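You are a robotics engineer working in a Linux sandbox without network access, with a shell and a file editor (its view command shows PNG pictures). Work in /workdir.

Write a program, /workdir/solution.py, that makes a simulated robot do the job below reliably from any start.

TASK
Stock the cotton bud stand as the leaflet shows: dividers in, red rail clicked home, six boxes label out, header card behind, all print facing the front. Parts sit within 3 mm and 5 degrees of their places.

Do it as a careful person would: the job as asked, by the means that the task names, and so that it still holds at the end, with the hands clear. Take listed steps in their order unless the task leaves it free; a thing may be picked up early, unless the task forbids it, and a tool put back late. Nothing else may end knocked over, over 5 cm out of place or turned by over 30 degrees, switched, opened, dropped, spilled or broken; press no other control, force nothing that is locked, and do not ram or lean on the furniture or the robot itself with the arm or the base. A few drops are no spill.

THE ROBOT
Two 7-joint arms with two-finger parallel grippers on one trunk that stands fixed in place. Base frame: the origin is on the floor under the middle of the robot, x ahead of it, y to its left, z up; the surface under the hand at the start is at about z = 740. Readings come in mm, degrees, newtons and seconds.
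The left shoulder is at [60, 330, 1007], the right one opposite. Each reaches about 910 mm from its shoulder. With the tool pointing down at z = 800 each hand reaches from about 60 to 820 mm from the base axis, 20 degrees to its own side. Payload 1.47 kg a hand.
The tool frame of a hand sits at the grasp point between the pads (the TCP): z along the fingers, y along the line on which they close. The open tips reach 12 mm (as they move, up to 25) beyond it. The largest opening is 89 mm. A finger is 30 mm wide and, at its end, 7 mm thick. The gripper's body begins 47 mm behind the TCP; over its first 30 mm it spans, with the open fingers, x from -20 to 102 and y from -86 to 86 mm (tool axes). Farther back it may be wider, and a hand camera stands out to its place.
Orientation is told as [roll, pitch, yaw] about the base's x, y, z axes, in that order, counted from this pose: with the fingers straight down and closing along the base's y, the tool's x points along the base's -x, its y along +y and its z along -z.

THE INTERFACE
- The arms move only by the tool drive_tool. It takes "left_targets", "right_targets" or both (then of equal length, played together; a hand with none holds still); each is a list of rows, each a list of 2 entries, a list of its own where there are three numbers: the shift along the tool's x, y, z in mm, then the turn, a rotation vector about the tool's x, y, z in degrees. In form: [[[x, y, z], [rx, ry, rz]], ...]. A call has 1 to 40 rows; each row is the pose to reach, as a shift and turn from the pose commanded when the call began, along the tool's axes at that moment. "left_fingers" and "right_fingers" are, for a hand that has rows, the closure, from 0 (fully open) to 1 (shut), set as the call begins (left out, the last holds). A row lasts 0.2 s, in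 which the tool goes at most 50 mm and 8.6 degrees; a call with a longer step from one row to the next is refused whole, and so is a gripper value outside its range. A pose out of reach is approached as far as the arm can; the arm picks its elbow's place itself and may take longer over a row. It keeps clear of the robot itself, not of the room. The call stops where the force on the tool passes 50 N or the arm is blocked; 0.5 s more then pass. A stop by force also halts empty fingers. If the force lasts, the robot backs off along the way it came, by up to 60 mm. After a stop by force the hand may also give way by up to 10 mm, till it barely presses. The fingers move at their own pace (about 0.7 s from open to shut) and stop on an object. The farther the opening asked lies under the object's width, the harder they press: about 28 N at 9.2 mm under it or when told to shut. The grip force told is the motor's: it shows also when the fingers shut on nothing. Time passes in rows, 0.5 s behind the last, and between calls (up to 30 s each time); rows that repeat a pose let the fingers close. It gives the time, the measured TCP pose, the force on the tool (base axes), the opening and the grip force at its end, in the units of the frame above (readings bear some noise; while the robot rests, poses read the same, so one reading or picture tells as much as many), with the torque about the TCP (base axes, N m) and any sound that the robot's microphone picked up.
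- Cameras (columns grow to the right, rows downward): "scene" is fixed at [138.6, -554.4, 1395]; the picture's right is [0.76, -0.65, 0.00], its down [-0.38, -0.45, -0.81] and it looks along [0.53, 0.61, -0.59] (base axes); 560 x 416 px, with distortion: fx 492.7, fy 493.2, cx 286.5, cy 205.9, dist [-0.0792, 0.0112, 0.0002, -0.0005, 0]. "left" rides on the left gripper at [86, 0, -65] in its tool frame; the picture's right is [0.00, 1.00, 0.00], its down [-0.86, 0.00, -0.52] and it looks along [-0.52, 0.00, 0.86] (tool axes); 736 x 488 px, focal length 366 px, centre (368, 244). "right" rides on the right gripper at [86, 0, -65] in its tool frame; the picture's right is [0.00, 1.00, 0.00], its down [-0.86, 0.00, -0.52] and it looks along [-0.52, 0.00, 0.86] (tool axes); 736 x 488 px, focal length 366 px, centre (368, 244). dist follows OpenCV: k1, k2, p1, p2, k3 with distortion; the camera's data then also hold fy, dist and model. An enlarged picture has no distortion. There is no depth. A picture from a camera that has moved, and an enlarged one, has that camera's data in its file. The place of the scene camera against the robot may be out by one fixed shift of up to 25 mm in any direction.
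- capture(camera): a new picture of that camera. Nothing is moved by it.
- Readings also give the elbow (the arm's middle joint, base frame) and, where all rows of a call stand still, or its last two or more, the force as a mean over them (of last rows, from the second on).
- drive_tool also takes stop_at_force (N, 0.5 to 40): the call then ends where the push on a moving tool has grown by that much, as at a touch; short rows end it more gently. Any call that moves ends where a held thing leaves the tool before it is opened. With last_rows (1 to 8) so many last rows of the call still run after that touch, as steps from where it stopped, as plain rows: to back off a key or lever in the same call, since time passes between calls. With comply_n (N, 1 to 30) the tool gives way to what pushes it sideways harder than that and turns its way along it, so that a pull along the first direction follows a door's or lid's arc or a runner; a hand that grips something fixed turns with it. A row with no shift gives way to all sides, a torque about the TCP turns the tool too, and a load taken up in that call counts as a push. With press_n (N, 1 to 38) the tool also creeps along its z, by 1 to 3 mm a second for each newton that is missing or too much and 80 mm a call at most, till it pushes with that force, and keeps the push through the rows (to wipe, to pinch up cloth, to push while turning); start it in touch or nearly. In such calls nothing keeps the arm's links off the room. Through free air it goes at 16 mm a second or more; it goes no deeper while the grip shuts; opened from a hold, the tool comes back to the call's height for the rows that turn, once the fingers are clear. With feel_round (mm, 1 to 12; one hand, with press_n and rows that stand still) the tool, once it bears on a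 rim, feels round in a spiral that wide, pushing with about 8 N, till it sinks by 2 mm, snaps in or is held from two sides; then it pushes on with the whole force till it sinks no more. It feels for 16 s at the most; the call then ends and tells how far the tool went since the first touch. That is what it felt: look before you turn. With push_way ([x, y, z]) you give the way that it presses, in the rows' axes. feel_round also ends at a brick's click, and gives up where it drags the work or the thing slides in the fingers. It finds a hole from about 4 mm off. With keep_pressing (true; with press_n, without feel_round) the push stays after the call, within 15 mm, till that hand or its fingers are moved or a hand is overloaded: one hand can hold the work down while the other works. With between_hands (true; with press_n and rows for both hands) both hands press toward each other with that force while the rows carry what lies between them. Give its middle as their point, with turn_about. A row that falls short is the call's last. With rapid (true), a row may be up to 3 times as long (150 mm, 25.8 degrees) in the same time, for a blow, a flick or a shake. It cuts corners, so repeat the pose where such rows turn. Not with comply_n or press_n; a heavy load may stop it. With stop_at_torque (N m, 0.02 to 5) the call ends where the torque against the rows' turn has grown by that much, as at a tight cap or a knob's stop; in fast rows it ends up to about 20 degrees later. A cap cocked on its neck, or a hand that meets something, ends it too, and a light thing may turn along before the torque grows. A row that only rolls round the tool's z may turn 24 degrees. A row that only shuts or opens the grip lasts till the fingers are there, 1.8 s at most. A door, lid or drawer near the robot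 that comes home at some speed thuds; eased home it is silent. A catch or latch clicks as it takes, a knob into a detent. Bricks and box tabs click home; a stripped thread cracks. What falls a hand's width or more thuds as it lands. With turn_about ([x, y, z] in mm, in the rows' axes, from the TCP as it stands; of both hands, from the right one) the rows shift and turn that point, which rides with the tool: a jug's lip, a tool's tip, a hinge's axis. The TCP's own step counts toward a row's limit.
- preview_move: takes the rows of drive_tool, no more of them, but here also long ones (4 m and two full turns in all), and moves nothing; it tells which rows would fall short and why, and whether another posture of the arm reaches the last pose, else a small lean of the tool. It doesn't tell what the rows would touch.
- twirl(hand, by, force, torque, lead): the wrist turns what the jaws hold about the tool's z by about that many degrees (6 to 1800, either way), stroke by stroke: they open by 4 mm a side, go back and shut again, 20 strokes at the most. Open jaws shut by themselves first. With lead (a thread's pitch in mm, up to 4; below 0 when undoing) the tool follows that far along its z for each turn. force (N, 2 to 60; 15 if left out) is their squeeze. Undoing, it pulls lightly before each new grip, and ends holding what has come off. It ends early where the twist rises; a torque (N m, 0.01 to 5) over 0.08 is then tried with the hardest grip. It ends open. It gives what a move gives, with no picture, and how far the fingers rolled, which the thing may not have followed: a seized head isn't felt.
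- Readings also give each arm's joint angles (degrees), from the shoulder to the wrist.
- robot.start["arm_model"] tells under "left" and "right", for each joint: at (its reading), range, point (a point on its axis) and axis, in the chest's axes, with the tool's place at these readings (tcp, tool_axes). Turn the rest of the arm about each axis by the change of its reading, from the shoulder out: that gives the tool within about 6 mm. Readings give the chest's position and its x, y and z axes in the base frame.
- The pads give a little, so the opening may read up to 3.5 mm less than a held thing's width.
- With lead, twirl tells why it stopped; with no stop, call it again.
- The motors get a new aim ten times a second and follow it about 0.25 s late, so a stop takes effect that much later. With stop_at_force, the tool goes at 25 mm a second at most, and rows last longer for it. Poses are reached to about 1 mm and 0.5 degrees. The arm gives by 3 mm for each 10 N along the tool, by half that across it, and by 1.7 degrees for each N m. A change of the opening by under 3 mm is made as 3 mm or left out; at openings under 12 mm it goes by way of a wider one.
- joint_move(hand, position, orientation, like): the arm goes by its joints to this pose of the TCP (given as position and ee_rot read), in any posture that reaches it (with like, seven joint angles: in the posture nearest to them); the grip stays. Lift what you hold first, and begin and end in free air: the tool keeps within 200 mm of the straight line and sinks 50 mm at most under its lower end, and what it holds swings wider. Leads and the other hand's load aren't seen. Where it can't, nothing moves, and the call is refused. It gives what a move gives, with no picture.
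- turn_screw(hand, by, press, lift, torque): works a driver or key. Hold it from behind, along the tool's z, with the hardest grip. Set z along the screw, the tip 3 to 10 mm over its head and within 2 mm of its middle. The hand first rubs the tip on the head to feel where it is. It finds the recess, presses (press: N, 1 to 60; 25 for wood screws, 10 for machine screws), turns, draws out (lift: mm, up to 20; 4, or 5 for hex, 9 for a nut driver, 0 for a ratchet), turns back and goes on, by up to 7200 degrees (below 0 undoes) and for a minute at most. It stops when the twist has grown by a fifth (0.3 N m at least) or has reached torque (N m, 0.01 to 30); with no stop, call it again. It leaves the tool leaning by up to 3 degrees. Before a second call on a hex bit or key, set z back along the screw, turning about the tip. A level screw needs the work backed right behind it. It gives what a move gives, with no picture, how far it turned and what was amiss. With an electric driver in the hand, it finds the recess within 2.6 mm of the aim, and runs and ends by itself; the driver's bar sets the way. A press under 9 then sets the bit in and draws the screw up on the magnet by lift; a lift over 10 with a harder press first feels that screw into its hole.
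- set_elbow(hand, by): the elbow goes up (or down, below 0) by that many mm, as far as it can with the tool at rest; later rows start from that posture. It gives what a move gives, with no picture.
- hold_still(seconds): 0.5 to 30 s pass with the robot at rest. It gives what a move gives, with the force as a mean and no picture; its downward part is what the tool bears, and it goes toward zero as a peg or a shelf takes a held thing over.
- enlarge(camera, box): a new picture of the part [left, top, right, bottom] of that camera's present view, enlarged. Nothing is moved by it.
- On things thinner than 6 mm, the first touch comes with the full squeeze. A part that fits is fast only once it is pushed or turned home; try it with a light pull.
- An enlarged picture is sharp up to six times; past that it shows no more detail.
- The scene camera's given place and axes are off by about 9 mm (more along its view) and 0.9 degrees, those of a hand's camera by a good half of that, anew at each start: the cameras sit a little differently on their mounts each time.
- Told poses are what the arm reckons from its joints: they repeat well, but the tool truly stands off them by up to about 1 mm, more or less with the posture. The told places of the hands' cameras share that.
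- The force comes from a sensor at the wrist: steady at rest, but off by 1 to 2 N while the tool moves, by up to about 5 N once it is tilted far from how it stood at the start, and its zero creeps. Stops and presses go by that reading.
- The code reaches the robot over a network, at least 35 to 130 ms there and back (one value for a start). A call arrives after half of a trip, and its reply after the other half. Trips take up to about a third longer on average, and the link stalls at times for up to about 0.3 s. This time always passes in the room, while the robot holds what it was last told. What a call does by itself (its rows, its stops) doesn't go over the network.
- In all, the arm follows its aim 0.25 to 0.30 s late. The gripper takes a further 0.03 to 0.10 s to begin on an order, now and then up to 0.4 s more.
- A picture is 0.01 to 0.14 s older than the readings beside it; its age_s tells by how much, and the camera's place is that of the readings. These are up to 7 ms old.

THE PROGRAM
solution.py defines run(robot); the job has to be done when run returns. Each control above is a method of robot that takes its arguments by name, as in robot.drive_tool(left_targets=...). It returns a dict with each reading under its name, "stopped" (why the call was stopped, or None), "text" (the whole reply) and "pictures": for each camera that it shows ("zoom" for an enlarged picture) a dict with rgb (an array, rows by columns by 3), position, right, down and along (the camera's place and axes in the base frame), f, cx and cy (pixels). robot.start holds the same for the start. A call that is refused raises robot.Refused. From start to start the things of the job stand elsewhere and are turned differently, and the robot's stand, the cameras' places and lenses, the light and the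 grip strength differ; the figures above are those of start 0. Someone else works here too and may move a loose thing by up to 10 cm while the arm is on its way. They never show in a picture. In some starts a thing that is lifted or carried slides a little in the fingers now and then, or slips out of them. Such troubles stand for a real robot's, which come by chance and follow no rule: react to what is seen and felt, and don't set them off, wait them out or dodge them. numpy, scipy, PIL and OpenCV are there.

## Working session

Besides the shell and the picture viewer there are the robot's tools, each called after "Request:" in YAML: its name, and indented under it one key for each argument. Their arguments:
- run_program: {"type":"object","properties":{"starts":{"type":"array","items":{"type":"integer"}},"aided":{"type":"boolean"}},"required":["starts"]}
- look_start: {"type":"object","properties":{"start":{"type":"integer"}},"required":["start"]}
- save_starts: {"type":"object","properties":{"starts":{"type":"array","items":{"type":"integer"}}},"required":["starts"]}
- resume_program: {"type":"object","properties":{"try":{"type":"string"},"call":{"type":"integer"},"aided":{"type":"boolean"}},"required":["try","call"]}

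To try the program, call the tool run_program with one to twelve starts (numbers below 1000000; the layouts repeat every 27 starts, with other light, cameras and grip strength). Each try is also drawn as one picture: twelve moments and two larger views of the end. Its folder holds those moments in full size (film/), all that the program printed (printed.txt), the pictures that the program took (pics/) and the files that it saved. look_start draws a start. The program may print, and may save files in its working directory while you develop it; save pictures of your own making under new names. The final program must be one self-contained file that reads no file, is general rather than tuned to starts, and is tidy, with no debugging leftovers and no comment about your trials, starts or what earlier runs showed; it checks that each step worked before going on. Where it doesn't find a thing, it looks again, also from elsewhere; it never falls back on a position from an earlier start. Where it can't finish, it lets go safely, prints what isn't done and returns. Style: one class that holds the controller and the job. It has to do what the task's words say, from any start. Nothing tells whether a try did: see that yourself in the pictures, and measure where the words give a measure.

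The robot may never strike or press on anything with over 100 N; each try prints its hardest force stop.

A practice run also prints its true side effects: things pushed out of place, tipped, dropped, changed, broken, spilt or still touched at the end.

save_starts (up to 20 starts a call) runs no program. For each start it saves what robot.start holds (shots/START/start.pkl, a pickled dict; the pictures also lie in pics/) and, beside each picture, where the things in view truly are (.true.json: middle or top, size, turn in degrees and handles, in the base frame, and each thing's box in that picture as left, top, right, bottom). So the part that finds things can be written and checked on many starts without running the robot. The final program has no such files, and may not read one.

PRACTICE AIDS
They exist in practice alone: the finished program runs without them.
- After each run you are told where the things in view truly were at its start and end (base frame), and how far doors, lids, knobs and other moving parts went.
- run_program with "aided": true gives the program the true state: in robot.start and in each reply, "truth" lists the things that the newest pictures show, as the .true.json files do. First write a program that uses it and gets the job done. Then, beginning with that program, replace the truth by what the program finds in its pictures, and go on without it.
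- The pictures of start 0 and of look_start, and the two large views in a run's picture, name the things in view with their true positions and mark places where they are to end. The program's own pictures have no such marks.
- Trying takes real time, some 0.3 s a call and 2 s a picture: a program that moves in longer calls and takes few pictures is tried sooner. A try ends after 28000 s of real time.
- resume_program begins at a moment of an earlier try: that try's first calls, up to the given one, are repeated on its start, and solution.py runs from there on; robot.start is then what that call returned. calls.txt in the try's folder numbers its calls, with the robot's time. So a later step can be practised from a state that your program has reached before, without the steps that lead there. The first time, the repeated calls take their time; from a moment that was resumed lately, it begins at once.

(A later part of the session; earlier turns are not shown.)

Request:
run_program:
  starts: [1,2,3,4,5,6,7,8]
  aided: true

```text
start 1: the program ran to its end; ended at 134 s after 144 calls; force stops 3, the hardest at 50 N; side effects: none; picture: runs/010_start1/film.png
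truly, at the start (base frame, mm): cotton bud stand middle [671.0, 46.0, 780.0], turned -84.0 degrees; lane divider middle [714.0, 462.0, 798.0], turned 21.0 degrees; lane divider middle [589.0, -339.0, 798.0], turned -13.0 degrees; header card middle [700.0, 500.0, 841.0], turned 21.0 degrees; new bud box middle [435.0, 305.0, 778.0], turned -82.0 degrees; new bud box middle [515.0, 301.0, 778.0], turned 92.0 degrees; new bud box middle [640.0, 325.0, 778.0], turned -79.0 degrees; new bud box middle [441.0, -208.0, 778.0], turned 80.0 degrees; new bud box middle [627.0, -224.0, 778.0], turned -86.0 degrees; new bud box middle [735.0, -262.0, 778.0], turned -59.0 degrees; price rail middle [465.0, 49.0, 761.0], turned -75.0 degrees; large wash carton middle [400.0, 728.0, 807.0], turned -96.0 degrees; rail rest middle [465.0, 49.0, 747.0], turned -75.0 degrees; price card middle [290.0, 730.0, 776.0], turned 180.0 degrees; price card rest middle [290.0, 730.0, 751.0], turned -180.0 degrees; small cream carton middle [500.0, 730.0, 785.0], turned -177.0 degrees
truly, at the end (base frame, mm): cotton bud stand middle [671.0, 46.0, 780.0], turned -84.0 degrees; lane divider middle [714.0, 462.0, 798.0], turned 21.0 degrees; lane divider middle [589.0, -339.0, 798.0], turned -13.0 degrees; header card middle [700.0, 500.0, 841.0], turned 21.0 degrees; new bud box middle [435.0, 305.0, 778.0], turned -82.0 degrees; new bud box middle [515.0, 301.0, 778.0], turned 92.0 degrees; new bud box middle [640.0, 325.0, 778.0], turned -79.0 degrees; new bud box middle [467.0, -182.0, 778.0], turned 81.0 degrees; new bud box middle [629.0, -206.0, 778.0], turned -86.0 degrees; new bud box middle [735.0, -262.0, 778.0], turned -59.0 degrees; price rail middle [465.0, 49.0, 761.0],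 turned -75.0 degrees; almond tester middle [520.0, -485.0, 792.0], turned -10.0 degrees; divider rest middle [589.0, -339.0, 755.0], turned -13.0 degrees; wild fig tester middle [605.0, -475.0, 792.0], turned -78.0 degrees; rail rest middle [465.0, 49.0, 747.0], turned -75.0 degrees; almond ticket middle [480.0, -635.0, 771.0], turned -90.0 degrees
left (36.0, 0.1) [(11.2, [-6.0, 72.0, 265.0], 0, 36.0, 0.2), (12.2, [-6.0, 72.0, 265.0], 0, 36.0, 0.2), (13.2, [-6.0, 72.0, 265.0], 0, 36.0, 0.1)]
left (36.0, 0.1) [(22.1, [62.0, 95.0, 183.0], 0, 36.0, 0.1), (23.1, [62.0, 95.0, 184.0], 0, 36.0, 0.3), (24.1, [62.0, 95.0, 184.0], 0, 36.0, -0.1)]
left (36.0, 0.1) [(32.1, [88.0, 75.0, 190.0], 0, 36.0, 0.2), (33.2, [88.0, 75.0, 191.0], 0, 36.0, 0.3), (34.2, [88.0, 75.0, 191.0], 0, 36.0, 0.0)]
left (36.0, 0.0) [(42.6, [95.0, 66.0, 196.0], 0, 36.0, -0.3), (43.6, [95.0, 64.0, 197.0], 0, 36.0, 0.2), (44.6, [95.0, 64.0, 198.0], 0, 36.0, 0.3)]
left (36.0, 0.0) [(52.5, [108.0, 49.0, 202.0], 0, 36.0, 0.0), (53.5, [107.0, 48.0, 203.0], 0, 36.0, -0.2), (54.5, [107.0, 48.0, 204.0], 0, 36.0, 0.1)]
left (36.0, 0.0) [(62.3, [98.0, 63.0, 206.0], 0, 36.0, -0.1), (63.4, [98.0, 63.0, 206.0], 0, 36.0, -0.3), (64.5, [98.0, 63.0, 206.0], 0, 36.0, -0.2)]
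right (51.6, 3.7) [(79.3, [9.0, -12.0, 179.0], 0, 35.2, -0.3), (81.0, [19.0, 97.0, 180.0], 0, 35.2, 0.2), (82.6, [10.0, -12.0, 179.0], 0, 35.2, 0.3)]
STOP [618.9, -225.4, 870.7] {'name': 'new bud box', 'centre': [620.0, -216.0, 778.0], 'size': [107.0, 43.0, 76.0], 'yaw': -86.0, 'tilt': 0, 'foot_top_z': [740.0, 816.0]} ['stops so far: 1, the hardest at 50 N', 'stopped in row 3 (right hand): the held thing left the tool; the commanded pose is now the measured one']
right (38.8, 16.3) [(94.7, [2.0, -9.0, 93.0], 0, 35.6, 0.2)]
MOVED 99.0 [441.0, -208.0, 778.0] 80.0 [455.0, -192.0, 778.0] 80.0 0
right (35.2, 0.1) [(104.7, [9.0, -10.0, 182.0], 0, 35.6, 0.3), (106.3, [30.0, 79.0, 181.0], 0, 35.6, -0.2), (107.9, [8.0, -11.0, 182.0], 0, 35.6, -0.3)]
MOVED 115.2 [627.0, -224.0, 778.0] -86.0 [620.0, -216.0, 778.0] -86.0 0
right (35.2, 0.0) [(122.4, [9.0, -10.0, 180.0], 0, 35.2, 0.2), (124.6, [11.0, 83.0, 180.0], 0, 35.2, -0.2), (126.8, [9.0, -10.0, 179.0], 0, 35.2, 0.2)]

start 2: the program ran to its end; ended at 144 s after 145 calls; force stops 3, the hardest at 51 N; side effects: none; picture: runs/010_start2/film.png
truly, at the start (base frame, mm): cotton bud stand middle [692.0, 91.0, 780.0], turned -96.0 degrees; lane divider middle [593.0, 492.0, 798.0], turned -14.0 degrees; lane divider middle [631.0, -330.0, 798.0], turned -21.0 degrees; header card middle [602.0, 532.0, 841.0], turned -14.0 degrees; new bud box middle [428.0, 302.0, 778.0], turned -77.0 degrees; new bud box middle [609.0, 367.0, 778.0], turned 101.0 degrees; new bud box middle [753.0, 352.0, 778.0], turned -95.0 degrees; new bud box middle [454.0, -168.0, 778.0], turned 84.0 degrees; new bud box middle [564.0, -189.0, 778.0], turned -127.0 degrees; new bud box middle [685.0, -173.0, 778.0],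 turned -139.0 degrees; price rail middle [527.0, 101.0, 761.0], turned -84.0 degrees; large wash carton middle [400.0, 778.0, 807.0], turned -96.0 degrees; price card middle [290.0, 780.0, 776.0], turned -180.0 degrees; price card rest middle [290.0, 780.0, 751.0], turned -180.0 degrees; small cream carton middle [500.0, 780.0, 785.0], turned -177.0 degrees; rail rest middle [527.0, 101.0, 747.0], turned -84.0 degrees
truly, at the end (base frame, mm): cotton bud stand middle [692.0, 91.0, 780.0], turned -96.0 degrees; lane divider middle [593.0, 492.0, 798.0], turned -14.0 degrees; lane divider middle [631.0, -330.0, 798.0], turned -21.0 degrees; header card middle [602.0, 532.0, 841.0], turned -14.0 degrees; new bud box middle [428.0, 302.0, 778.0], turned -77.0 degrees; new bud box middle [609.0, 367.0, 778.0], turned 101.0 degrees; new bud box middle [753.0, 352.0, 778.0], turned -95.0 degrees; new bud box middle [473.0, -150.0, 778.0], turned 84.0 degrees; new bud box middle [586.0, -164.0, 778.0], turned -128.0 degrees; new bud box middle [720.0, -153.0, 778.0], turned -139.0 degrees; price rail middle [527.0, 101.0, 761.0], turned -84.0 degrees; almond tester middle [520.0, -435.0, 792.0], turned -10.0 degrees; wild fig tester middle [605.0, -425.0, 792.0], turned -78.0 degrees; divider rest middle [631.0, -330.0, 755.0], turned -21.0 degrees; almond ticket middle [480.0, -585.0, 771.0], turned -90.0 degrees; olive leaf tester middle [690.0, -435.0, 792.0], turned -110.0 degrees
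left (36.0, 0.1) [(11.1, [-19.0, 74.0, 261.0], 0, 36.0, 0.1), (12.0, [-19.0, 74.0, 261.0], 0, 36.0, 0.0), (12.9, [-19.0, 74.0, 261.0], 0, 36.0, 0.1)]
left (36.0, 0.1) [(21.4, [29.0, 119.0, 182.0], 0, 36.0, 0.1), (22.3, [29.0, 119.0, 183.0], 0, 36.0, -0.1), (23.3, [29.0, 119.0, 183.0], 0, 36.0, 0.1)]
left (36.0, 0.1) [(30.9, [41.0, 108.0, 188.0], 0, 36.0, 0.6), (31.8, [42.0, 109.0, 188.0], 0, 36.0, 0.2), (32.8, [42.0, 108.0, 189.0], 0, 36.0, 0.1)]
left (36.0, 0.0) [(41.2, [121.0, 97.0, 186.0], 0, 36.0, -0.2), (42.1, [121.0, 96.0, 187.0], 0, 36.0, -0.2), (43.1, [120.0, 96.0, 188.0], 0, 36.0, -0.1)]
right (32.0, 0.0) [(57.2, [7.0, -13.0, 181.0], 0, 35.6, -0.2), (58.7, [18.0, 55.0, 181.0], 0, 35.6, 0.0), (60.0, [7.0, -12.0, 181.0], 0, 35.6, -0.5)]
right (34.1, 0.0) [(72.3, [6.0, -20.0, 181.0], 0, 35.6, -0.8), (74.0, [44.0, 37.0, 181.0], 0, 35.6, 0.0), (75.8, [5.0, -19.0, 181.0], 0, 35.6, -0.2)]
right (32.4, 0.7) [(87.4, [3.0, -19.0, 181.0], 0, 35.2, 0.0), (90.0, [51.0, 27.0, 180.0], 0, 35.2, -0.2), (92.5, [3.0, -19.0, 181.0], 0, 35.2, -0.3)]
MOVED 99.6 [454.0, -168.0, 778.0] 84.0 [462.0, -157.0, 778.0] 84.0 0
right (35.2, 0.3) [(105.5, [7.0, -4.0, 180.0], 0, 35.2, -0.2), (106.6, [25.0, 51.0, 180.0], 0, 35.2, -0.2), (107.8, [7.0, -4.0, 179.0], 0, 35.2, -0.2)]
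MOVED 114.1 [564.0, -189.0, 778.0] -127.0 [586.0, -173.0, 778.0] -128.0 0
STOP [579.3, -174.4, 853.7] {'name': 'new bud box', 'centre': [586.0, -164.0, 778.0], 'size': [107.0, 43.0, 76.0], 'yaw': -128.0, 'tilt': 0, 'foot_top_z': [740.0, 816.0]} ['stops so far: 3, the hardest at 51 N', 'stopped in row 2 (right hand): the held thing left the tool; the commanded pose is now the measured one']
right (38.4, 13.6) [(119.2, [-1.0, -12.0, 76.0], 0, 35.6, -0.6)]
MOVED 123.2 [685.0, -173.0, 778.0] -139.0 [703.0, -163.0, 778.0] -139.0 0
right (27.2, 0.8) [(130.0, [2.0, -17.0, 179.0], 0, 35.6, 0.0), (132.5, [53.0, 14.0, 178.0], 0, 35.6, -0.3), (135.1, [2.0, -15.0, 182.0], 0, 35.6, 0.0)]

start 3: the program ran to its end; ended at 151 s after 123 calls; force stops 12, the hardest at 50 N; side effects: none; picture: runs/010_start3/film.png
truly, at the start (base frame, mm): cotton bud stand middle [633.0, -50.0, 780.0], turned -89.0 degrees; lane divider middle [685.0, 366.0, 798.0], turned 16.0 degrees; lane divider middle [742.0, -439.0, 798.0], turned -30.0 degrees; header card middle [674.0, 405.0, 841.0], turned 16.0 degrees; new bud box middle [476.0, 215.0, 778.0], turned -83.0 degrees; new bud box middle [563.0, 227.0, 778.0], turned 72.0 degrees; new bud box middle [800.0, 216.0, 778.0], turned 31.0 degrees; new bud box middle [503.0, -302.0, 778.0], turned 64.0 degrees; new bud box middle [606.0, -354.0, 778.0], turned -86.0 degrees; new bud box middle [695.0, -299.0, 778.0], turned -109.0 degrees; price rail middle [459.0, -37.0, 761.0], turned -81.0 degrees; rail rest middle [459.0, -37.0, 747.0], turned -81.0 degrees; almond tester middle [520.0, -585.0, 792.0], turned -10.0 degrees; wild fig tester middle [605.0, -575.0, 792.0], turned -78.0 degrees; divider rest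 middle [742.0, -439.0, 755.0], turned -30.0 degrees; olive leaf tester middle [690.0, -585.0, 792.0], turned -110.0 degrees
truly, at the end (base frame, mm): cotton bud stand middle [633.0, -50.0, 780.0], turned -89.0 degrees; lane divider middle [685.0, 366.0, 798.0], turned 16.0 degrees; lane divider middle [742.0, -439.0, 798.0], turned -30.0 degrees; header card middle [674.0, 405.0, 841.0], turned 16.0 degrees; new bud box middle [467.0, 201.0, 778.0], turned -83.0 degrees; new bud box middle [582.0, 227.0, 778.0], turned 72.0 degrees; new bud box middle [800.0, 216.0, 778.0], turned 31.0 degrees; new bud box middle [517.0, -270.0, 778.0], turned 65.0 degrees; new bud box middle [621.0, -344.0, 778.0], turned -86.0 degrees; new bud box middle [702.0, -283.0, 778.0], turned -109.0 degrees; price rail middle [459.0, -37.0, 761.0], turned -81.0 degrees; large wash carton middle [400.0, 628.0, 807.0], turned -96.0 degrees; almond tester middle [520.0, -585.0, 792.0], turned -10.0 degrees; card rest middle [680.0, 385.0, 755.0], turned 16.0 degrees; small cream carton middle [500.0, 630.0, 785.0], turned -177.0 degrees; wild fig tester middle [605.0, -575.0, 792.0], turned -78.0 degrees
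0, 182.0], 0, 35.6, 0.2)]
MOVED 35.8 [476.0, 215.0, 778.0] -83.0 [468.0, 208.0, 778.0] -83.0 0
STOP [463.3, 208.7, 889.1] {'name': 'new bud box', 'centre': [467.0, 201.0, 778.0], 'size': [107.0, 43.0, 76.0], 'yaw': -83.0, 'tilt': 0, 'foot_top_z': [740.0, 816.0]} ['stops so far: 3, the hardest at 50 N', 'stopped in row 3 (left hand): the held thing left the tool; the commanded pose is now the measured one']
left (35.6, 9.3) [(40.7, [3.0, 8.0, 111.0], 0, 35.2, -0.1)]
MOVED 44.6 [563.0, 227.0, 778.0] 72.0 [571.0, 229.0, 778.0] 72.0 0
left (26.4, 0.9) [(50.7, [11.0, -1.0, 180.0], 0, 35.2, -0.1), (53.0, [-13.0, -102.0, 179.0], 0, 35.2, 0.3), (55.0, [10.0, -0.0, 180.0], 0, 35.2, 0.7)]
STOP [497.9, -301.9, 896.7] {'name': 'new bud box', 'centre': [505.0, -286.0, 778.0], 'size': [107.0, 43.0, 76.0], 'yaw': 65.0, 'tilt': 0, 'foot_top_z': [740.0, 816.0]} ['stops so far: 6, the hardest at 50 N', 'stopped in row 3 (right hand): the held thing left the tool; the commanded pose is now the measured one']
right (33.6, 7.2) [(70.8, [-1.0, -17.0, 119.0], 0, 35.2, 0.0)]
right (44.0, 0.0) [(80.5, [8.0, -9.0, 183.0], 0, 36.0, 0.3), (83.3, [43.0, 190.0, 182.0], 0, 36.0, 0.3), (86.1, [8.0, -9.0, 183.0], 0, 36.0, 0.4)]
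right (33.6, 2.2) [(99.3, [7.0, -10.0, 181.0], 0, 36.0, 0.3), (102.3, [113.0, 159.0, 181.0], 0, 36.0, 0.1), (105.4, [7.0, -11.0, 180.0], 0, 36.0, 0.2)]
MOVED 112.5 [503.0, -302.0, 778.0] 64.0 [505.0, -286.0, 778.0] 65.0 0
right (35.2, 0.1) [(118.1, [4.0, -18.0, 181.0], 0, 35.2, -0.1), (120.2, [132.0, 127.0, 181.0], 0, 35.2, 0.2), (122.4, [3.0, -18.0, 181.0], 0, 35.2, 0.2)]
MOVED 129.1 [606.0, -354.0, 778.0] -86.0 [615.0, -342.0, 778.0] -86.0 0
STOP [617.7, -342.7, 898.5] {'name': 'new bud box', 'centre': [621.0, -344.0, 778.0], 'size': [107.0, 43.0, 76.0], 'yaw': -86.0, 'tilt': 0, 'foot_top_z': [740.0, 816.0]} ['stops so far: 12, the hardest at 50 N', 'stopped in row 3 (right hand): the held thing left the tool; the commanded pose is now the measured one']
right (32.4, 0.1) [(134.9, [3.0, 2.0, 120.0], 0, 36.0, 0.0)]
MOVED 139.5 [695.0, -299.0, 778.0] -109.0 [706.0, -291.0, 778.0] -109.0 0
STOP [701.7, -289.4, 860.8] {'name': 'new bud box', 'centre': [702.0, -283.0, 778.0], 'size': [107.0, 43.0, 76.0], 'yaw': -109.0, 'tilt': 0, 'foot_top_z': [740.0, 816.0]} ['stops so far: 12, the hardest at 50 N', 'stopped in row 2 (right hand): the held thing left the tool; the commanded pose is now the measured one']
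right (38.0, 15.4) [(146.3, [-2.0, -6.0, 83.0], 0, 35.2, 0.1)]

start 4: the program ran to its end; ended at 116 s after 100 calls; force stops 8, the hardest at 52 N; side effects: none; picture: runs/010_start4/film.png
truly, at the start (base frame, mm): cotton bud stand middle [679.0, 33.0, 780.0], turned -93.0 degrees; lane divider middle [745.0, 455.0, 798.0], turned 26.0 degrees; lane divider middle [595.0, -375.0, 798.0], turned 17.0 degrees; header card middle [727.0, 491.0, 841.0], turned 26.0 degrees; new bud box middle [518.0, 348.0, 778.0], turned -131.0 degrees; new bud box middle [613.0, 289.0, 778.0], turned 90.0 degrees; new bud box middle [771.0, 316.0, 778.0], turned -94.0 degrees; new bud box middle [470.0, -210.0, 778.0], turned 62.0 degrees; new bud box middle [586.0, -235.0, 778.0], turned -81.0 degrees; new bud box middle [739.0, -227.0, 778.0], turned -72.0 degrees; price rail middle [517.0, 72.0, 761.0], turned -80.0 degrees; rail rest middle [517.0, 72.0, 747.0], turned -80.0 degrees
truly, at the end (base frame, mm): cotton bud stand middle [679.0, 33.0, 780.0], turned -93.0 degrees; lane divider middle [745.0, 455.0, 798.0], turned 26.0 degrees; lane divider middle [595.0, -375.0, 798.0], turned 17.0 degrees; header card middle [727.0, 491.0, 841.0], turned 26.0 degrees; new bud box middle [535.0, 362.0, 778.0], turned -132.0 degrees; new bud box middle [600.0, 277.0, 778.0], turned 89.0 degrees; new bud box middle [771.0, 316.0, 778.0], turned -94.0 degrees; new bud box middle [472.0, -113.0, 778.0], turned 59.0 degrees; new bud box middle [596.0, -240.0, 778.0], turned -80.0 degrees; new bud box middle [739.0, -227.0, 778.0], turned -72.0 degrees; price rail middle [517.0, 72.0, 761.0], turned -80.0 degrees; almond tester middle [520.0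, -485.0, 792.0], turned -10.0 degrees; divider rest middle [595.0, -375.0, 755.0], turned 17.0 degrees; wild fig tester middle [605.0, -475.0, 792.0], turned -78.0 degrees; rail rest middle [517.0, 72.0, 747.0], turned -80.0 degrees; almond ticket middle [480.0, -635.0, 771.0], turned -90.0 degrees
STOP [515.7, 348.5, 876.5] {'name': 'new bud box', 'centre': [519.0, 352.0, 778.0], 'size': [107.0, 43.0, 76.0], 'yaw': -131.0, 'tilt': 0, 'foot_top_z': [740.0, 816.0]} ['stops so far: 1, the hardest at 50 N', 'stopped in row 3 (left hand): the held thing left the tool; the commanded pose is now the measured one']
left (49.5, 13.8) [(15.9, [0.0, -5.0, 98.0], 0, 36.3, -0.1)]
STOP [605.4, 286.1, 874.9] {'name': 'new bud box', 'centre': [607.0, 283.0, 778.0], 'size': [107.0, 43.0, 76.0], 'yaw': 90.0, 'tilt': 0, 'foot_top_z': [740.0, 816.0]} ['stops so far: 1, the hardest at 50 N', 'stopped in row 3 (left hand): the held thing left the tool; the commanded pose is now the measured one']
left (39.9, 14.5) [(24.9, [2.0, 3.0, 97.0], 0, 35.7, 0.2)]
MOVED 28.9 [518.0, 348.0, 778.0] -131.0 [519.0, 352.0, 778.0] -131.0 0
left (31.5, 0.0) [(34.7, [4.0, -17.0, 181.0], 0, 36.0, 0.0), (37.1, [-2.0, -242.0, 181.0], 0, 36.0, 0.1), (39.6, [4.0, -17.0, 181.0], 0, 36.0, 0.1)]
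MOVED 46.3 [613.0, 289.0, 778.0] 90.0 [607.0, 283.0, 778.0] 90.0 0
STOP [598.5, 280.8, 880.5] {'name': 'new bud box', 'centre': [600.0, 277.0, 778.0], 'size': [107.0, 43.0, 76.0], 'yaw': 89.0, 'tilt': 0, 'foot_top_z': [740.0, 816.0]} ['stops so far: 3, the hardest at 50 N', 'stopped in row 4 (left hand): the held thing left the tool; the commanded pose is now the measured one']
left (41.7, 17.9) [(51.4, [2.0, 4.0, 102.0], 0, 35.1, -0.1)]
right (35.1, 1.1) [(65.1, [6.0, -6.0, 180.0], 0, 34.8, -0.2), (66.5, [74.0, 82.0, 179.0], 0, 34.8, 0.1), (68.0, [5.0, -7.0, 180.0], 0, 34.8, 0.0)]
right (30.3, 0.5) [(80.1, [9.0, -2.0, 180.0], 0, 35.7, -0.2), (82.1, [-2.0, 32.0, 180.0], 0, 35.7, -0.4), (84.2, [9.0, -3.0, 180.0], 0, 35.7, -0.1)]
MOVED 91.1 [470.0, -210.0, 778.0] 62.0 [453.0, -131.0, 778.0] 59.0 0
right (33.9, 0.1) [(96.6, [5.0, -21.0, 182.0], 0, 35.7, -0.3), (97.7, [23.0, 4.0, 182.0], 0, 35.7, 0.0), (98.8, [5.0, -21.0, 181.0], 0, 35.7, -0.2)]
MOVED 106.0 [586.0, -235.0, 778.0] -81.0 [597.0, -237.0, 778.0] -81.0 0
STOP [593.8, -236.9, 880.0] {'name': 'new bud box', 'centre': [596.0, -240.0, 778.0], 'size': [107.0, 43.0, 76.0], 'yaw': -80.0, 'tilt': 0, 'foot_top_z': [740.0, 816.0]} ['stops so far: 8, the hardest at 52 N', 'stopped in row 3 (right hand): the held thing left the tool; the commanded pose is now the measured one']
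right (32.1, 0.0) [(111.4, [2.0, 3.0, 102.0], 0, 35.7, -0.5)]

start 5: the program ran to its end; ended at 149 s after 118 calls; force stops 7, the hardest at 57 N; side effects: none; picture: runs/010_start5/film.png
truly, at the start (base frame, mm): cotton bud stand middle [655.0, 134.0, 780.0], turned -95.0 degrees; lane divider middle [649.0, 548.0, 798.0], turned -4.0 degrees; lane divider middle [725.0, -267.0, 798.0], turned -20.0 degrees; header card middle [652.0, 589.0, 841.0], turned -4.0 degrees; new bud box middle [526.0, 424.0, 778.0], turned -106.0 degrees; new bud box middle [618.0, 440.0, 778.0], turned 65.0 degrees; new bud box middle [802.0, 391.0, 778.0], turned -85.0 degrees; new bud box middle [477.0, -121.0, 778.0], turned 59.0 degrees; new bud box middle [615.0, -123.0, 778.0], turned -106.0 degrees; new bud box middle [709.0, -141.0, 778.0], turned -68.0 degrees; price rail middle [516.0, 140.0, 761.0], turned -89.0 degrees; rail rest middle [516.0, 140.0, 747.0], turned -89.0 degrees; almond tester middle [520.0, -385.0, 792.0], turned -10.0 degrees; wild fig tester middle [605.0, -375.0, 792.0], turned -78.0 degrees; divider rest middle [725.0, -267.0, 755.0], turned -20.0 degrees; card rest middle [650.0, 568.0, 755.0], turned -4.0 degrees
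truly, at the end (base frame, mm): cotton bud stand middle [655.0, 134.0, 780.0], turned -95.0 degrees; lane divider middle [649.0, 548.0, 798.0], turned -4.0 degrees; lane divider middle [725.0, -267.0, 798.0], turned -20.0 degrees; header card middle [652.0, 589.0, 841.0], turned -4.0 degrees; new bud box middle [547.0, 435.0, 778.0], turned -106.0 degrees; new bud box middle [649.0, 464.0, 778.0], turned 66.0 degrees; new bud box middle [802.0, 391.0, 778.0], turned -85.0 degrees; new bud box middle [497.0, -107.0, 778.0], turned 59.0 degrees; new bud box middle [634.0, -103.0, 778.0], turned -105.0 degrees; new bud box middle [709.0, -141.0, 778.0], turned -68.0 degrees; price rail middle [516.0, 140.0, 761.0], turned -89.0 degrees; almond tester middle [520.0, -385.0, 792.0], turned -10.0 degrees; wild fig tester middle [605.0, -375.0, 792.0], turned -78.0 degrees; almond ticket middle [480.0, -535.0, 771.0], turned -90.0 degrees; rail rest middle [516.0, 140.0, 747.0], turned -89.0 degrees; olive leaf tester middle [690.0, -385.0, 792.0], turned -110.0 degrees
left (35.5, 0.6) [(17.1, [6.0, -13.0, 181.0], 0, 35.5, -0.6), (20.2, [87.0, 205.0, 181.0], 0, 35.5, 0.2), (23.3, [6.0, -13.0, 181.0], 0, 35.5, 0.4)]
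left (32.6, 0.9) [(36.1, [11.0, -19.0, 179.0], 0, 35.5, -0.2), (39.4, [118.0, 188.0, 177.0], 0, 35.5, 0.0), (42.7, [9.0, -17.0, 181.0], 0, 35.5, 0.1)]
MOVED 48.9 [526.0, 424.0, 778.0] -106.0 [536.0, 435.0, 778.0] -106.0 0
left (35.9, 2.2) [(54.3, [8.0, -1.0, 179.0], 0, 35.5, -0.3), (57.4, [88.0, 204.0, 179.0], 0, 35.5, -0.6), (60.4, [7.0, -1.0, 179.0], 0, 35.5, -0.3)]
MOVED 66.0 [618.0, 440.0, 778.0] 65.0 [636.0, 452.0, 778.0] 66.0 0
left (32.6, 1.0) [(71.8, [9.0, -17.0, 181.0], 0, 35.5, -0.2), (76.1, [116.0, 190.0, 179.0], 0, 35.5, -0.1), (79.5, [7.0, -16.0, 181.0], 0, 35.5, -0.1)]
right (36.6, 0.1) [(97.8, [6.0, -7.0, 178.0], 0, 35.1, -0.3), (98.9, [38.0, -2.0, 183.0], 0, 35.1, 0.2), (100.0, [4.0, -6.0, 182.0], 0, 35.1, 0.0)]
right (33.3, 0.9) [(112.8, [6.0, -13.0, 179.0], 0, 35.9, 0.4), (114.8, [39.0, 5.0, 178.0], 0, 35.9, -0.3), (117.4, [6.0, -14.0, 183.0], 0, 35.9, -0.2)]
MOVED 123.7 [477.0, -121.0, 778.0] 59.0 [486.0, -116.0, 778.0] 59.0 0
right (37.4, 3.9) [(128.8, [4.0, -4.0, 179.0], 0, 35.5, -0.4), (130.0, [43.0, -8.0, 179.0], 0, 35.9, -0.2), (131.2, [3.0, -4.0, 179.0], 0, 35.9, -0.2)]
MOVED 137.4 [615.0, -123.0, 778.0] -106.0 [627.0, -110.0, 778.0] -106.0 0
STOP [630.1, -109.1, 861.2] {'name': 'new bud box', 'centre': [634.0, -103.0, 778.0], 'size': [107.0, 43.0, 76.0], 'yaw': -105.0, 'tilt': 0, 'foot_top_z': [740.0, 816.0]} ['stops so far: 7, the hardest at 57 N', 'stopped in row 1 (right hand): the held thing left the tool; the commanded pose is now the measured one']
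right (31.4, 0.0) [(143.1, [2.0, -7.0, 83.0], 0, 35.9, -0.4)]

start 6: the program ran to its end; ended at 129 s after 112 calls; force stops 10, the hardest at 56 N; side effects: none; picture: runs/010_start6/film.png
truly, at the start (base frame, mm): cotton bud stand middle [656.0, 108.0, 780.0], turned -97.0 degrees; lane divider middle [524.0, 493.0, 798.0], turned 13.0 degrees; lane divider middle [484.0, -268.0, 798.0], turned 10.0 degrees; header card middle [514.0, 533.0, 841.0], turned 13.0 degrees; new bud box middle [438.0, 358.0, 778.0], turned -96.0 degrees; new bud box middle [521.0, 367.0, 778.0], turned 97.0 degrees; new bud box middle [832.0, 336.0, 778.0], turned -93.0 degrees; new bud box middle [461.0, -156.0, 778.0], turned -162.0 degrees; new bud box middle [615.0, -173.0, 778.0], turned -93.0 degrees; new bud box middle [713.0, -176.0, 778.0], turned 129.0 degrees; price rail middle [494.0, 82.0, 761.0], turned -83.0 degrees; divider rest middle [484.0, -268.0, 755.0], turned 10.0 degrees; rail rest middle [494.0, 82.0, 747.0], turned -83.0 degrees; card rest middle [519.0, 513.0, 755.0], turned 13.0 degrees; almond tester middle [520.0, -435.0, 792.0], turned -10.0 degrees
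truly, at the end (base frame, mm): cotton bud stand middle [656.0, 108.0, 780.0], turned -97.0 degrees; lane divider middle [524.0, 493.0, 798.0], turned 13.0 degrees; lane divider middle [484.0, -268.0, 798.0], turned 10.0 degrees; header card middle [514.0, 533.0, 841.0], turned 13.0 degrees; new bud box middle [455.0, 355.0, 778.0], turned -96.0 degrees; new bud box middle [537.0, 369.0, 778.0], turned 98.0 degrees; new bud box middle [832.0, 336.0, 778.0], turned -93.0 degrees; new bud box middle [480.0, -147.0, 778.0], turned -163.0 degrees; new bud box middle [617.0, -155.0, 778.0], turned -92.0 degrees; new bud box middle [713.0, -176.0, 778.0], turned 129.0 degrees; price rail middle [494.0, 82.0, 761.0], turned -83.0 degrees; divider rest middle [484.0, -268.0, 755.0], turned 10.0 degrees; card rest middle [519.0, 513.0, 755.0], turned 13.0 degrees; almond ticket middle [480.0, -585.0, 771.0], turned -90.0 degrees; rail rest middle [494.0, 82.0, 747.0], turned -83.0 degrees; olive leaf tester middle [690.0, -435.0, 792.0], turned -110.0 degrees
left (51.1, 4.8) [(15.3, [12.0, 2.0, 178.0], 0, 35.1, -0.2), (17.8, [-30.0, -254.0, 181.0], 0, 35.1, 0.3), (20.2, [9.0, 2.0, 181.0], 0, 35.1, 0.1)]
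left (32.9, 0.4) [(31.1, [10.0, 1.0, 179.0], 0, 35.9, -0.5), (33.8, [29.0, -253.0, 179.0], 0, 35.9, 0.0), (36.4, [10.0, 1.0, 180.0], 0, 35.9, -0.1)]
MOVED 42.2 [438.0, 358.0, 778.0] -96.0 [447.0, 355.0, 778.0] -96.0 0
STOP [453.8, 355.1, 843.8] {'name': 'new bud box', 'centre': [455.0, 355.0, 778.0], 'size': [107.0, 43.0, 76.0], 'yaw': -96.0, 'tilt': 0, 'foot_top_z': [740.0, 816.0]} ['stops so far: 5, the hardest at 56 N', 'stopped in row 1 (left hand): the held thing left the tool; the commanded pose is now the measured one']
left (35.9, 2.4) [(46.4, [1.0, -0.0, 66.0], 0, 35.5, -0.6)]
MOVED 49.9 [521.0, 367.0, 778.0] 97.0 [529.0, 368.0, 778.0] 98.0 0
left (37.2, 1.1) [(54.9, [9.0, 0.0, 179.0], 0, 35.5, 0.1), (57.5, [-24.0, 254.0, 178.0], 0, 35.5, -0.4), (60.1, [6.0, 1.0, 182.0], 0, 35.5, 0.0)]
right (31.5, 0.8) [(76.3, [-1.0, -8.0, 179.0], 0, 35.5, -0.3), (77.3, [56.0, -1.0, 179.0], 0, 35.5, -0.2), (78.4, [-1.0, -8.0, 179.0], 0, 35.5, -0.1)]
STOP [607.5, -173.0, 868.5] {'name': 'new bud box', 'centre': [606.0, -165.0, 778.0], 'size': [107.0, 43.0, 76.0], 'yaw': -92.0, 'tilt': 0, 'foot_top_z': [740.0, 816.0]} ['stops so far: 8, the hardest at 56 N', 'stopped in row 3 (right hand): the held thing left the tool; the commanded pose is now the measured one']
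right (40.5, 14.2) [(90.1, [-2.0, -8.0, 90.0], 0, 35.5, -1.0)]
MOVED 96.5 [461.0, -156.0, 778.0] -162.0 [473.0, -151.0, 778.0] -163.0 0
right (35.9, 0.7) [(103.1, [-1.0, -5.0, 181.0], 0, 35.5, -0.1), (104.1, [54.0, -11.0, 180.0], 0, 35.5, 0.1), (105.2, [-1.0, -5.0, 180.0], 0, 35.5, -0.1)]
MOVED 113.1 [615.0, -173.0, 778.0] -93.0 [606.0, -165.0, 778.0] -92.0 0
right (30.8, 0.0) [(118.3, [9.0, -10.0, 180.0], 0, 35.1, -0.5), (120.2, [32.0, 46.0, 181.0], 0, 35.1, 0.5), (122.2, [8.0, -9.0, 180.0], 0, 35.1, 0.2)]

start 7: the program ran to its end; ended at 167 s after 135 calls; force stops 8, the hardest at 54 N; side effects: none; picture: runs/010_start7/film.png
truly, at the start (base frame, mm): cotton bud stand middle [655.0, 117.0, 780.0], turned -88.0 degrees; lane divider middle [552.0, 482.0, 798.0], turned -12.0 degrees; lane divider middle [544.0, -294.0, 798.0], turned -15.0 degrees; header card middle [560.0, 522.0, 841.0], turned -12.0 degrees; new bud box middle [501.0, 355.0, 778.0], turned -177.0 degrees; new bud box middle [613.0, 368.0, 778.0], turned 96.0 degrees; new bud box middle [705.0, 371.0, 778.0], turned -82.0 degrees; new bud box middle [528.0, -150.0, 778.0], turned 72.0 degrees; new bud box middle [625.0, -179.0, 778.0], turned -98.0 degrees; new bud box middle [721.0, -192.0, 778.0], turned -110.0 degrees; price rail middle [475.0, 104.0, 761.0], turned -80.0 degrees; rail rest middle [475.0, 104.0, 747.0], turned -80.0 degrees; divider rest middle [544.0, -294.0, 755.0], turned -15.0 degrees; almond tester middle [520.0, -435.0, 792.0], turned -10.0 degrees; wild fig tester middle [605.0, -425.0, 792.0], turned -78.0 degrees; card rest middle [556.0, 501.0, 755.0], turned -12.0 degrees
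truly, at the end (base frame, mm): cotton bud stand middle [655.0, 117.0, 780.0], turned -88.0 degrees; lane divider middle [552.0, 482.0, 798.0], turned -12.0 degrees; lane divider middle [544.0, -294.0, 798.0], turned -15.0 degrees; header card middle [560.0, 522.0, 841.0], turned -12.0 degrees; new bud box middle [533.0, 358.0, 778.0], turned -177.0 degrees; new bud box middle [616.0, 367.0, 778.0], turned 96.0 degrees; new bud box middle [696.0, 367.0, 778.0], turned -82.0 degrees; new bud box middle [549.0, -139.0, 778.0], turned 71.0 degrees; new bud box middle [647.0, -158.0, 778.0], turned -98.0 degrees; new bud box middle [721.0, -192.0, 778.0], turned -110.0 degrees; price rail middle [475.0, 104.0, 761.0], turned -80.0 degrees; almond tester middle [520.0, -435.0, 792.0], turned -10.0 degrees; divider rest middle [544.0, -294.0, 755.0], turned -15.0 degrees; wild fig tester middle [605.0, -425.0, 792.0], turned -78.0 degrees; card rest middle [556.0, 501.0, 755.0], turned -12.0 degrees; rail rest middle [475.0, 104.0, 747.0], turned -80.0 degrees
 -23.0, 178.0], 0, 35.6, 0.0), (19.8, [254.0, -65.0, 183.0], 0, 35.6, 0.5), (22.3, [-1.0, -19.0, 182.0], 0, 35.6, 0.2)]
left (32.5, 0.0) [(35.2, [8.0, 2.0, 182.0], 0, 35.6, -0.5), (38.2, [52.0, 257.0, 180.0], 0, 35.6, 0.1), (41.0, [7.0, 2.0, 181.0], 0, 35.6, 0.1)]
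STOP [699.0, 368.6, 888.5] {'name': 'new bud box', 'centre': [702.0, 367.0, 778.0], 'size': [107.0, 43.0, 76.0], 'yaw': -82.0, 'tilt': 0, 'foot_top_z': [740.0, 816.0]} ['stops so far: 2, the hardest at 52 N', 'stopped in row 4 (left hand): the held thing left the tool; the commanded pose is now the measured one']
left (36.9, 12.6) [(52.0, [3.0, 2.0, 110.0], 0, 34.8, 0.1)]
MOVED 57.6 [501.0, 355.0, 778.0] -177.0 [523.0, 357.0, 778.0] -177.0 0
left (26.0, 0.2) [(63.5, [-0.0, -11.0, 180.0], 0, 35.2, -0.6), (66.0, [254.0, -66.0, 181.0], 0, 35.2, 0.7), (68.5, [0.0, -11.0, 180.0], 0, 35.2, 0.5)]
MOVED 76.7 [613.0, 368.0, 778.0] 96.0 [623.0, 369.0, 778.0] 96.0 0
STOP [616.1, 367.8, 888.2] {'name': 'new bud box', 'centre': [616.0, 367.0, 778.0], 'size': [107.0, 43.0, 76.0], 'yaw': 96.0, 'tilt': 0, 'foot_top_z': [740.0, 816.0]} ['stops so far: 4, the hardest at 54 N', 'stopped in row 4 (left hand): the held thing left the tool; the commanded pose is now the measured one']
left (38.0, 16.1) [(82.4, [-0.0, 1.0, 110.0], 0, 36.0, -0.1)]
MOVED 85.8 [705.0, 371.0, 778.0] -82.0 [702.0, 367.0, 778.0] -82.0 0
STOP [696.3, 366.4, 880.9] {'name': 'new bud box', 'centre': [696.0, 367.0, 778.0], 'size': [107.0, 43.0, 76.0], 'yaw': -82.0, 'tilt': 0, 'foot_top_z': [740.0, 816.0]} ['stops so far: 4, the hardest at 54 N', 'stopped in row 4 (left hand): the held thing left the tool; the commanded pose is now the measured one']
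left (36.4, 0.1) [(91.5, [-0.0, -1.0, 103.0], 0, 34.4, -0.2)]
right (25.6, 0.1) [(105.3, [9.0, -13.0, 180.0], 0, 35.2, 0.1), (106.8, [99.0, 10.0, 180.0], 0, 35.2, 0.1), (108.3, [9.0, -13.0, 180.0], 0, 35.2, -0.1)]
right (44.0, 1.2) [(120.6, [10.0, -13.0, 181.0], 0, 36.0, -0.7), (123.6, [94.0, 28.0, 180.0], 0, 36.0, 0.3), (125.7, [8.0, -13.0, 181.0], 0, 36.0, 0.4)]
MOVED 132.0 [528.0, -150.0, 778.0] 72.0 [540.0, -142.0, 778.0] 72.0 0
right (35.6, 0.1) [(138.8, [6.0, -5.0, 180.0], 0, 35.6, 0.0), (140.3, [104.0, 8.0, 180.0], 0, 35.6, 0.1), (141.9, [5.0, -4.0, 180.0], 0, 35.6, 0.1)]
MOVED 147.9 [625.0, -179.0, 778.0] -98.0 [637.0, -168.0, 778.0] -98.0 0
right (32.5, 0.0) [(154.3, [6.0, -11.0, 182.0], 0, 35.2, 0.2), (156.4, [103.0, 24.0, 181.0], 0, 35.2, 0.0), (159.3, [6.0, -11.0, 182.0], 0, 35.2, -0.1)]

start 8: the program ran to its end; ended at 128 s after 100 calls; force stops 5, the hardest at 55 N; side effects: none; picture: runs/010_start8/film.png
truly, at the start (base frame, mm): cotton bud stand middle [716.0, 98.0, 780.0], turned -89.0 degrees; lane divider middle [645.0, 498.0, 798.0], turned 4.0 degrees; lane divider middle [743.0, -321.0, 798.0], turned 30.0 degrees; header card middle [643.0, 538.0, 841.0], turned 4.0 degrees; new bud box middle [541.0, 351.0, 778.0], turned 114.0 degrees; new bud box middle [643.0, 353.0, 778.0], turned 80.0 degrees; new bud box middle [751.0, 372.0, 778.0], turned -87.0 degrees; new bud box middle [520.0, -152.0, 778.0], turned 160.0 degrees; new bud box middle [667.0, -183.0, 778.0], turned -101.0 degrees; new bud box middle [852.0, -160.0, 778.0], turned -115.0 degrees; price rail middle [546.0, 94.0, 761.0], turned -98.0 degrees; rail rest middle [546.0, 94.0, 747.0], turned -98.0 degrees; card rest middle [644.0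, 518.0, 755.0], turned 4.0 degrees; almond tester middle [570.0, -435.0, 792.0], turned -10.0 degrees
truly, at the end (base frame, mm): cotton bud stand middle [716.0, 98.0, 780.0], turned -89.0 degrees; lane divider middle [645.0, 498.0, 798.0], turned 4.0 degrees; lane divider middle [743.0, -321.0, 798.0], turned 30.0 degrees; header card middle [643.0, 538.0, 841.0], turned 4.0 degrees; new bud box middle [562.0, 357.0, 778.0], turned 114.0 degrees; new bud box middle [651.0, 357.0, 778.0], turned 80.0 degrees; new bud box middle [751.0, 372.0, 778.0], turned -87.0 degrees; new bud box middle [548.0, -150.0, 778.0], turned 160.0 degrees; new bud box middle [664.0, -156.0, 778.0], turned -100.0 degrees; new bud box middle [852.0, -160.0, 778.0], turned -115.0 degrees; price rail middle [546.0, 94.0, 761.0], turned -98.0 degrees; almond tester middle [570.0, -435.0, 792.0], turned -10.0 degrees; wild fig tester middle [655.0, -425.0, 792.0], turned -78.0 degrees; rail rest middle [546.0, 94.0, 747.0], turned -98.0 degrees; card rest middle [644.0, 518.0, 755.0], turned 4.0 degrees; olive leaf tester middle [740.0, -435.0, 792.0], turned -110.0 degrees
left (37.2, 0.7) [(15.3, [13.0, 7.0, 178.0], 0, 35.7, 0.1), (17.9, [-40.0, 258.0, 183.0], 0, 35.9, 0.9), (20.5, [10.0, 7.0, 182.0], 0, 35.9, 0.1)]
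STOP [635.7, 352.3, 876.9] {'name': 'new bud box', 'centre': [636.0, 350.0, 778.0], 'size': [107.0, 43.0, 76.0], 'yaw': 80.0, 'tilt': 0, 'foot_top_z': [740.0, 816.0]} ['stops so far: 1, the hardest at 52 N', 'stopped in row 4 (left hand): the held thing left the tool; the commanded pose is now the measured one']
left (40.7, 15.4) [(32.9, [1.0, 2.0, 99.0], 0, 35.3, 0.1)]
MOVED 37.2 [541.0, 351.0, 778.0] 114.0 [557.0, 347.0, 778.0] 114.0 0
left (37.6, 1.1) [(42.6, [7.0, -3.0, 179.0], 0, 35.7, -0.4), (45.2, [-37.0, 259.0, 179.0], 0, 35.7, 0.4), (47.7, [7.0, -2.0, 180.0], 0, 35.7, 0.2)]
MOVED 54.9 [643.0, 353.0, 778.0] 80.0 [636.0, 350.0, 778.0] 80.0 0
left (32.8, 0.0) [(60.3, [12.0, -6.0, 180.0], 0, 35.7, -0.2), (63.3, [114.0, 236.0, 180.0], 0, 35.7, 0.1), (66.5, [11.0, -7.0, 180.0], 0, 35.7, 0.6)]
right (40.3, 4.3) [(84.3, [6.0, 7.0, 179.0], 0, 34.0, -0.3), (85.7, [-19.0, 90.0, 179.0], 0, 34.0, 0.5), (87.0, [6.0, 6.0, 179.0], 0, 34.0, 0.1)]
STOP [664.5, -182.4, 904.1] {'name': 'new bud box', 'centre': [667.0, -170.0, 778.0], 'size': [107.0, 43.0, 76.0], 'yaw': -101.0, 'tilt': 0, 'foot_top_z': [740.0, 816.0]} ['stops so far: 5, the hardest at 55 N', 'stopped in row 3 (right hand): the held thing left the tool; the commanded pose is now the measured one']
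right (33.2, 4.1) [(99.7, [0.0, -13.0, 126.0], 0, 35.7, 0.1)]
MOVED 105.1 [520.0, -152.0, 778.0] 160.0 [528.0, -148.0, 778.0] 160.0 0
STOP [533.5, -146.0, 862.3] {'name': 'new bud box', 'centre': [548.0, -150.0, 778.0], 'size': [107.0, 43.0, 76.0], 'yaw': 160.0, 'tilt': 0, 'foot_top_z': [740.0, 816.0]} ['stops so far: 5, the hardest at 55 N', 'stopped in row 1 (right hand): the held thing left the tool; the commanded pose is now the measured one']
right (35.7, 0.5) [(111.3, [1.0, 15.0, 84.0], 0, 35.3, 0.0)]
MOVED 116.9 [667.0, -183.0, 778.0] -101.0 [667.0, -170.0, 778.0] -101.0 0
STOP [660.9, -170.4, 876.2] {'name': 'new bud box', 'centre': [664.0, -156.0, 778.0], 'size': [107.0, 43.0, 76.0], 'yaw': -100.0, 'tilt': 0, 'foot_top_z': [740.0, 816.0]} ['stops so far: 5, the hardest at 55 N', 'stopped in row 3 (right hand): the held thing left the tool; the commanded pose is now the measured one']
right (39.9, 10.5) [(122.8, [0.0, -15.0, 98.0], 0, 35.3, -0.1)]
```

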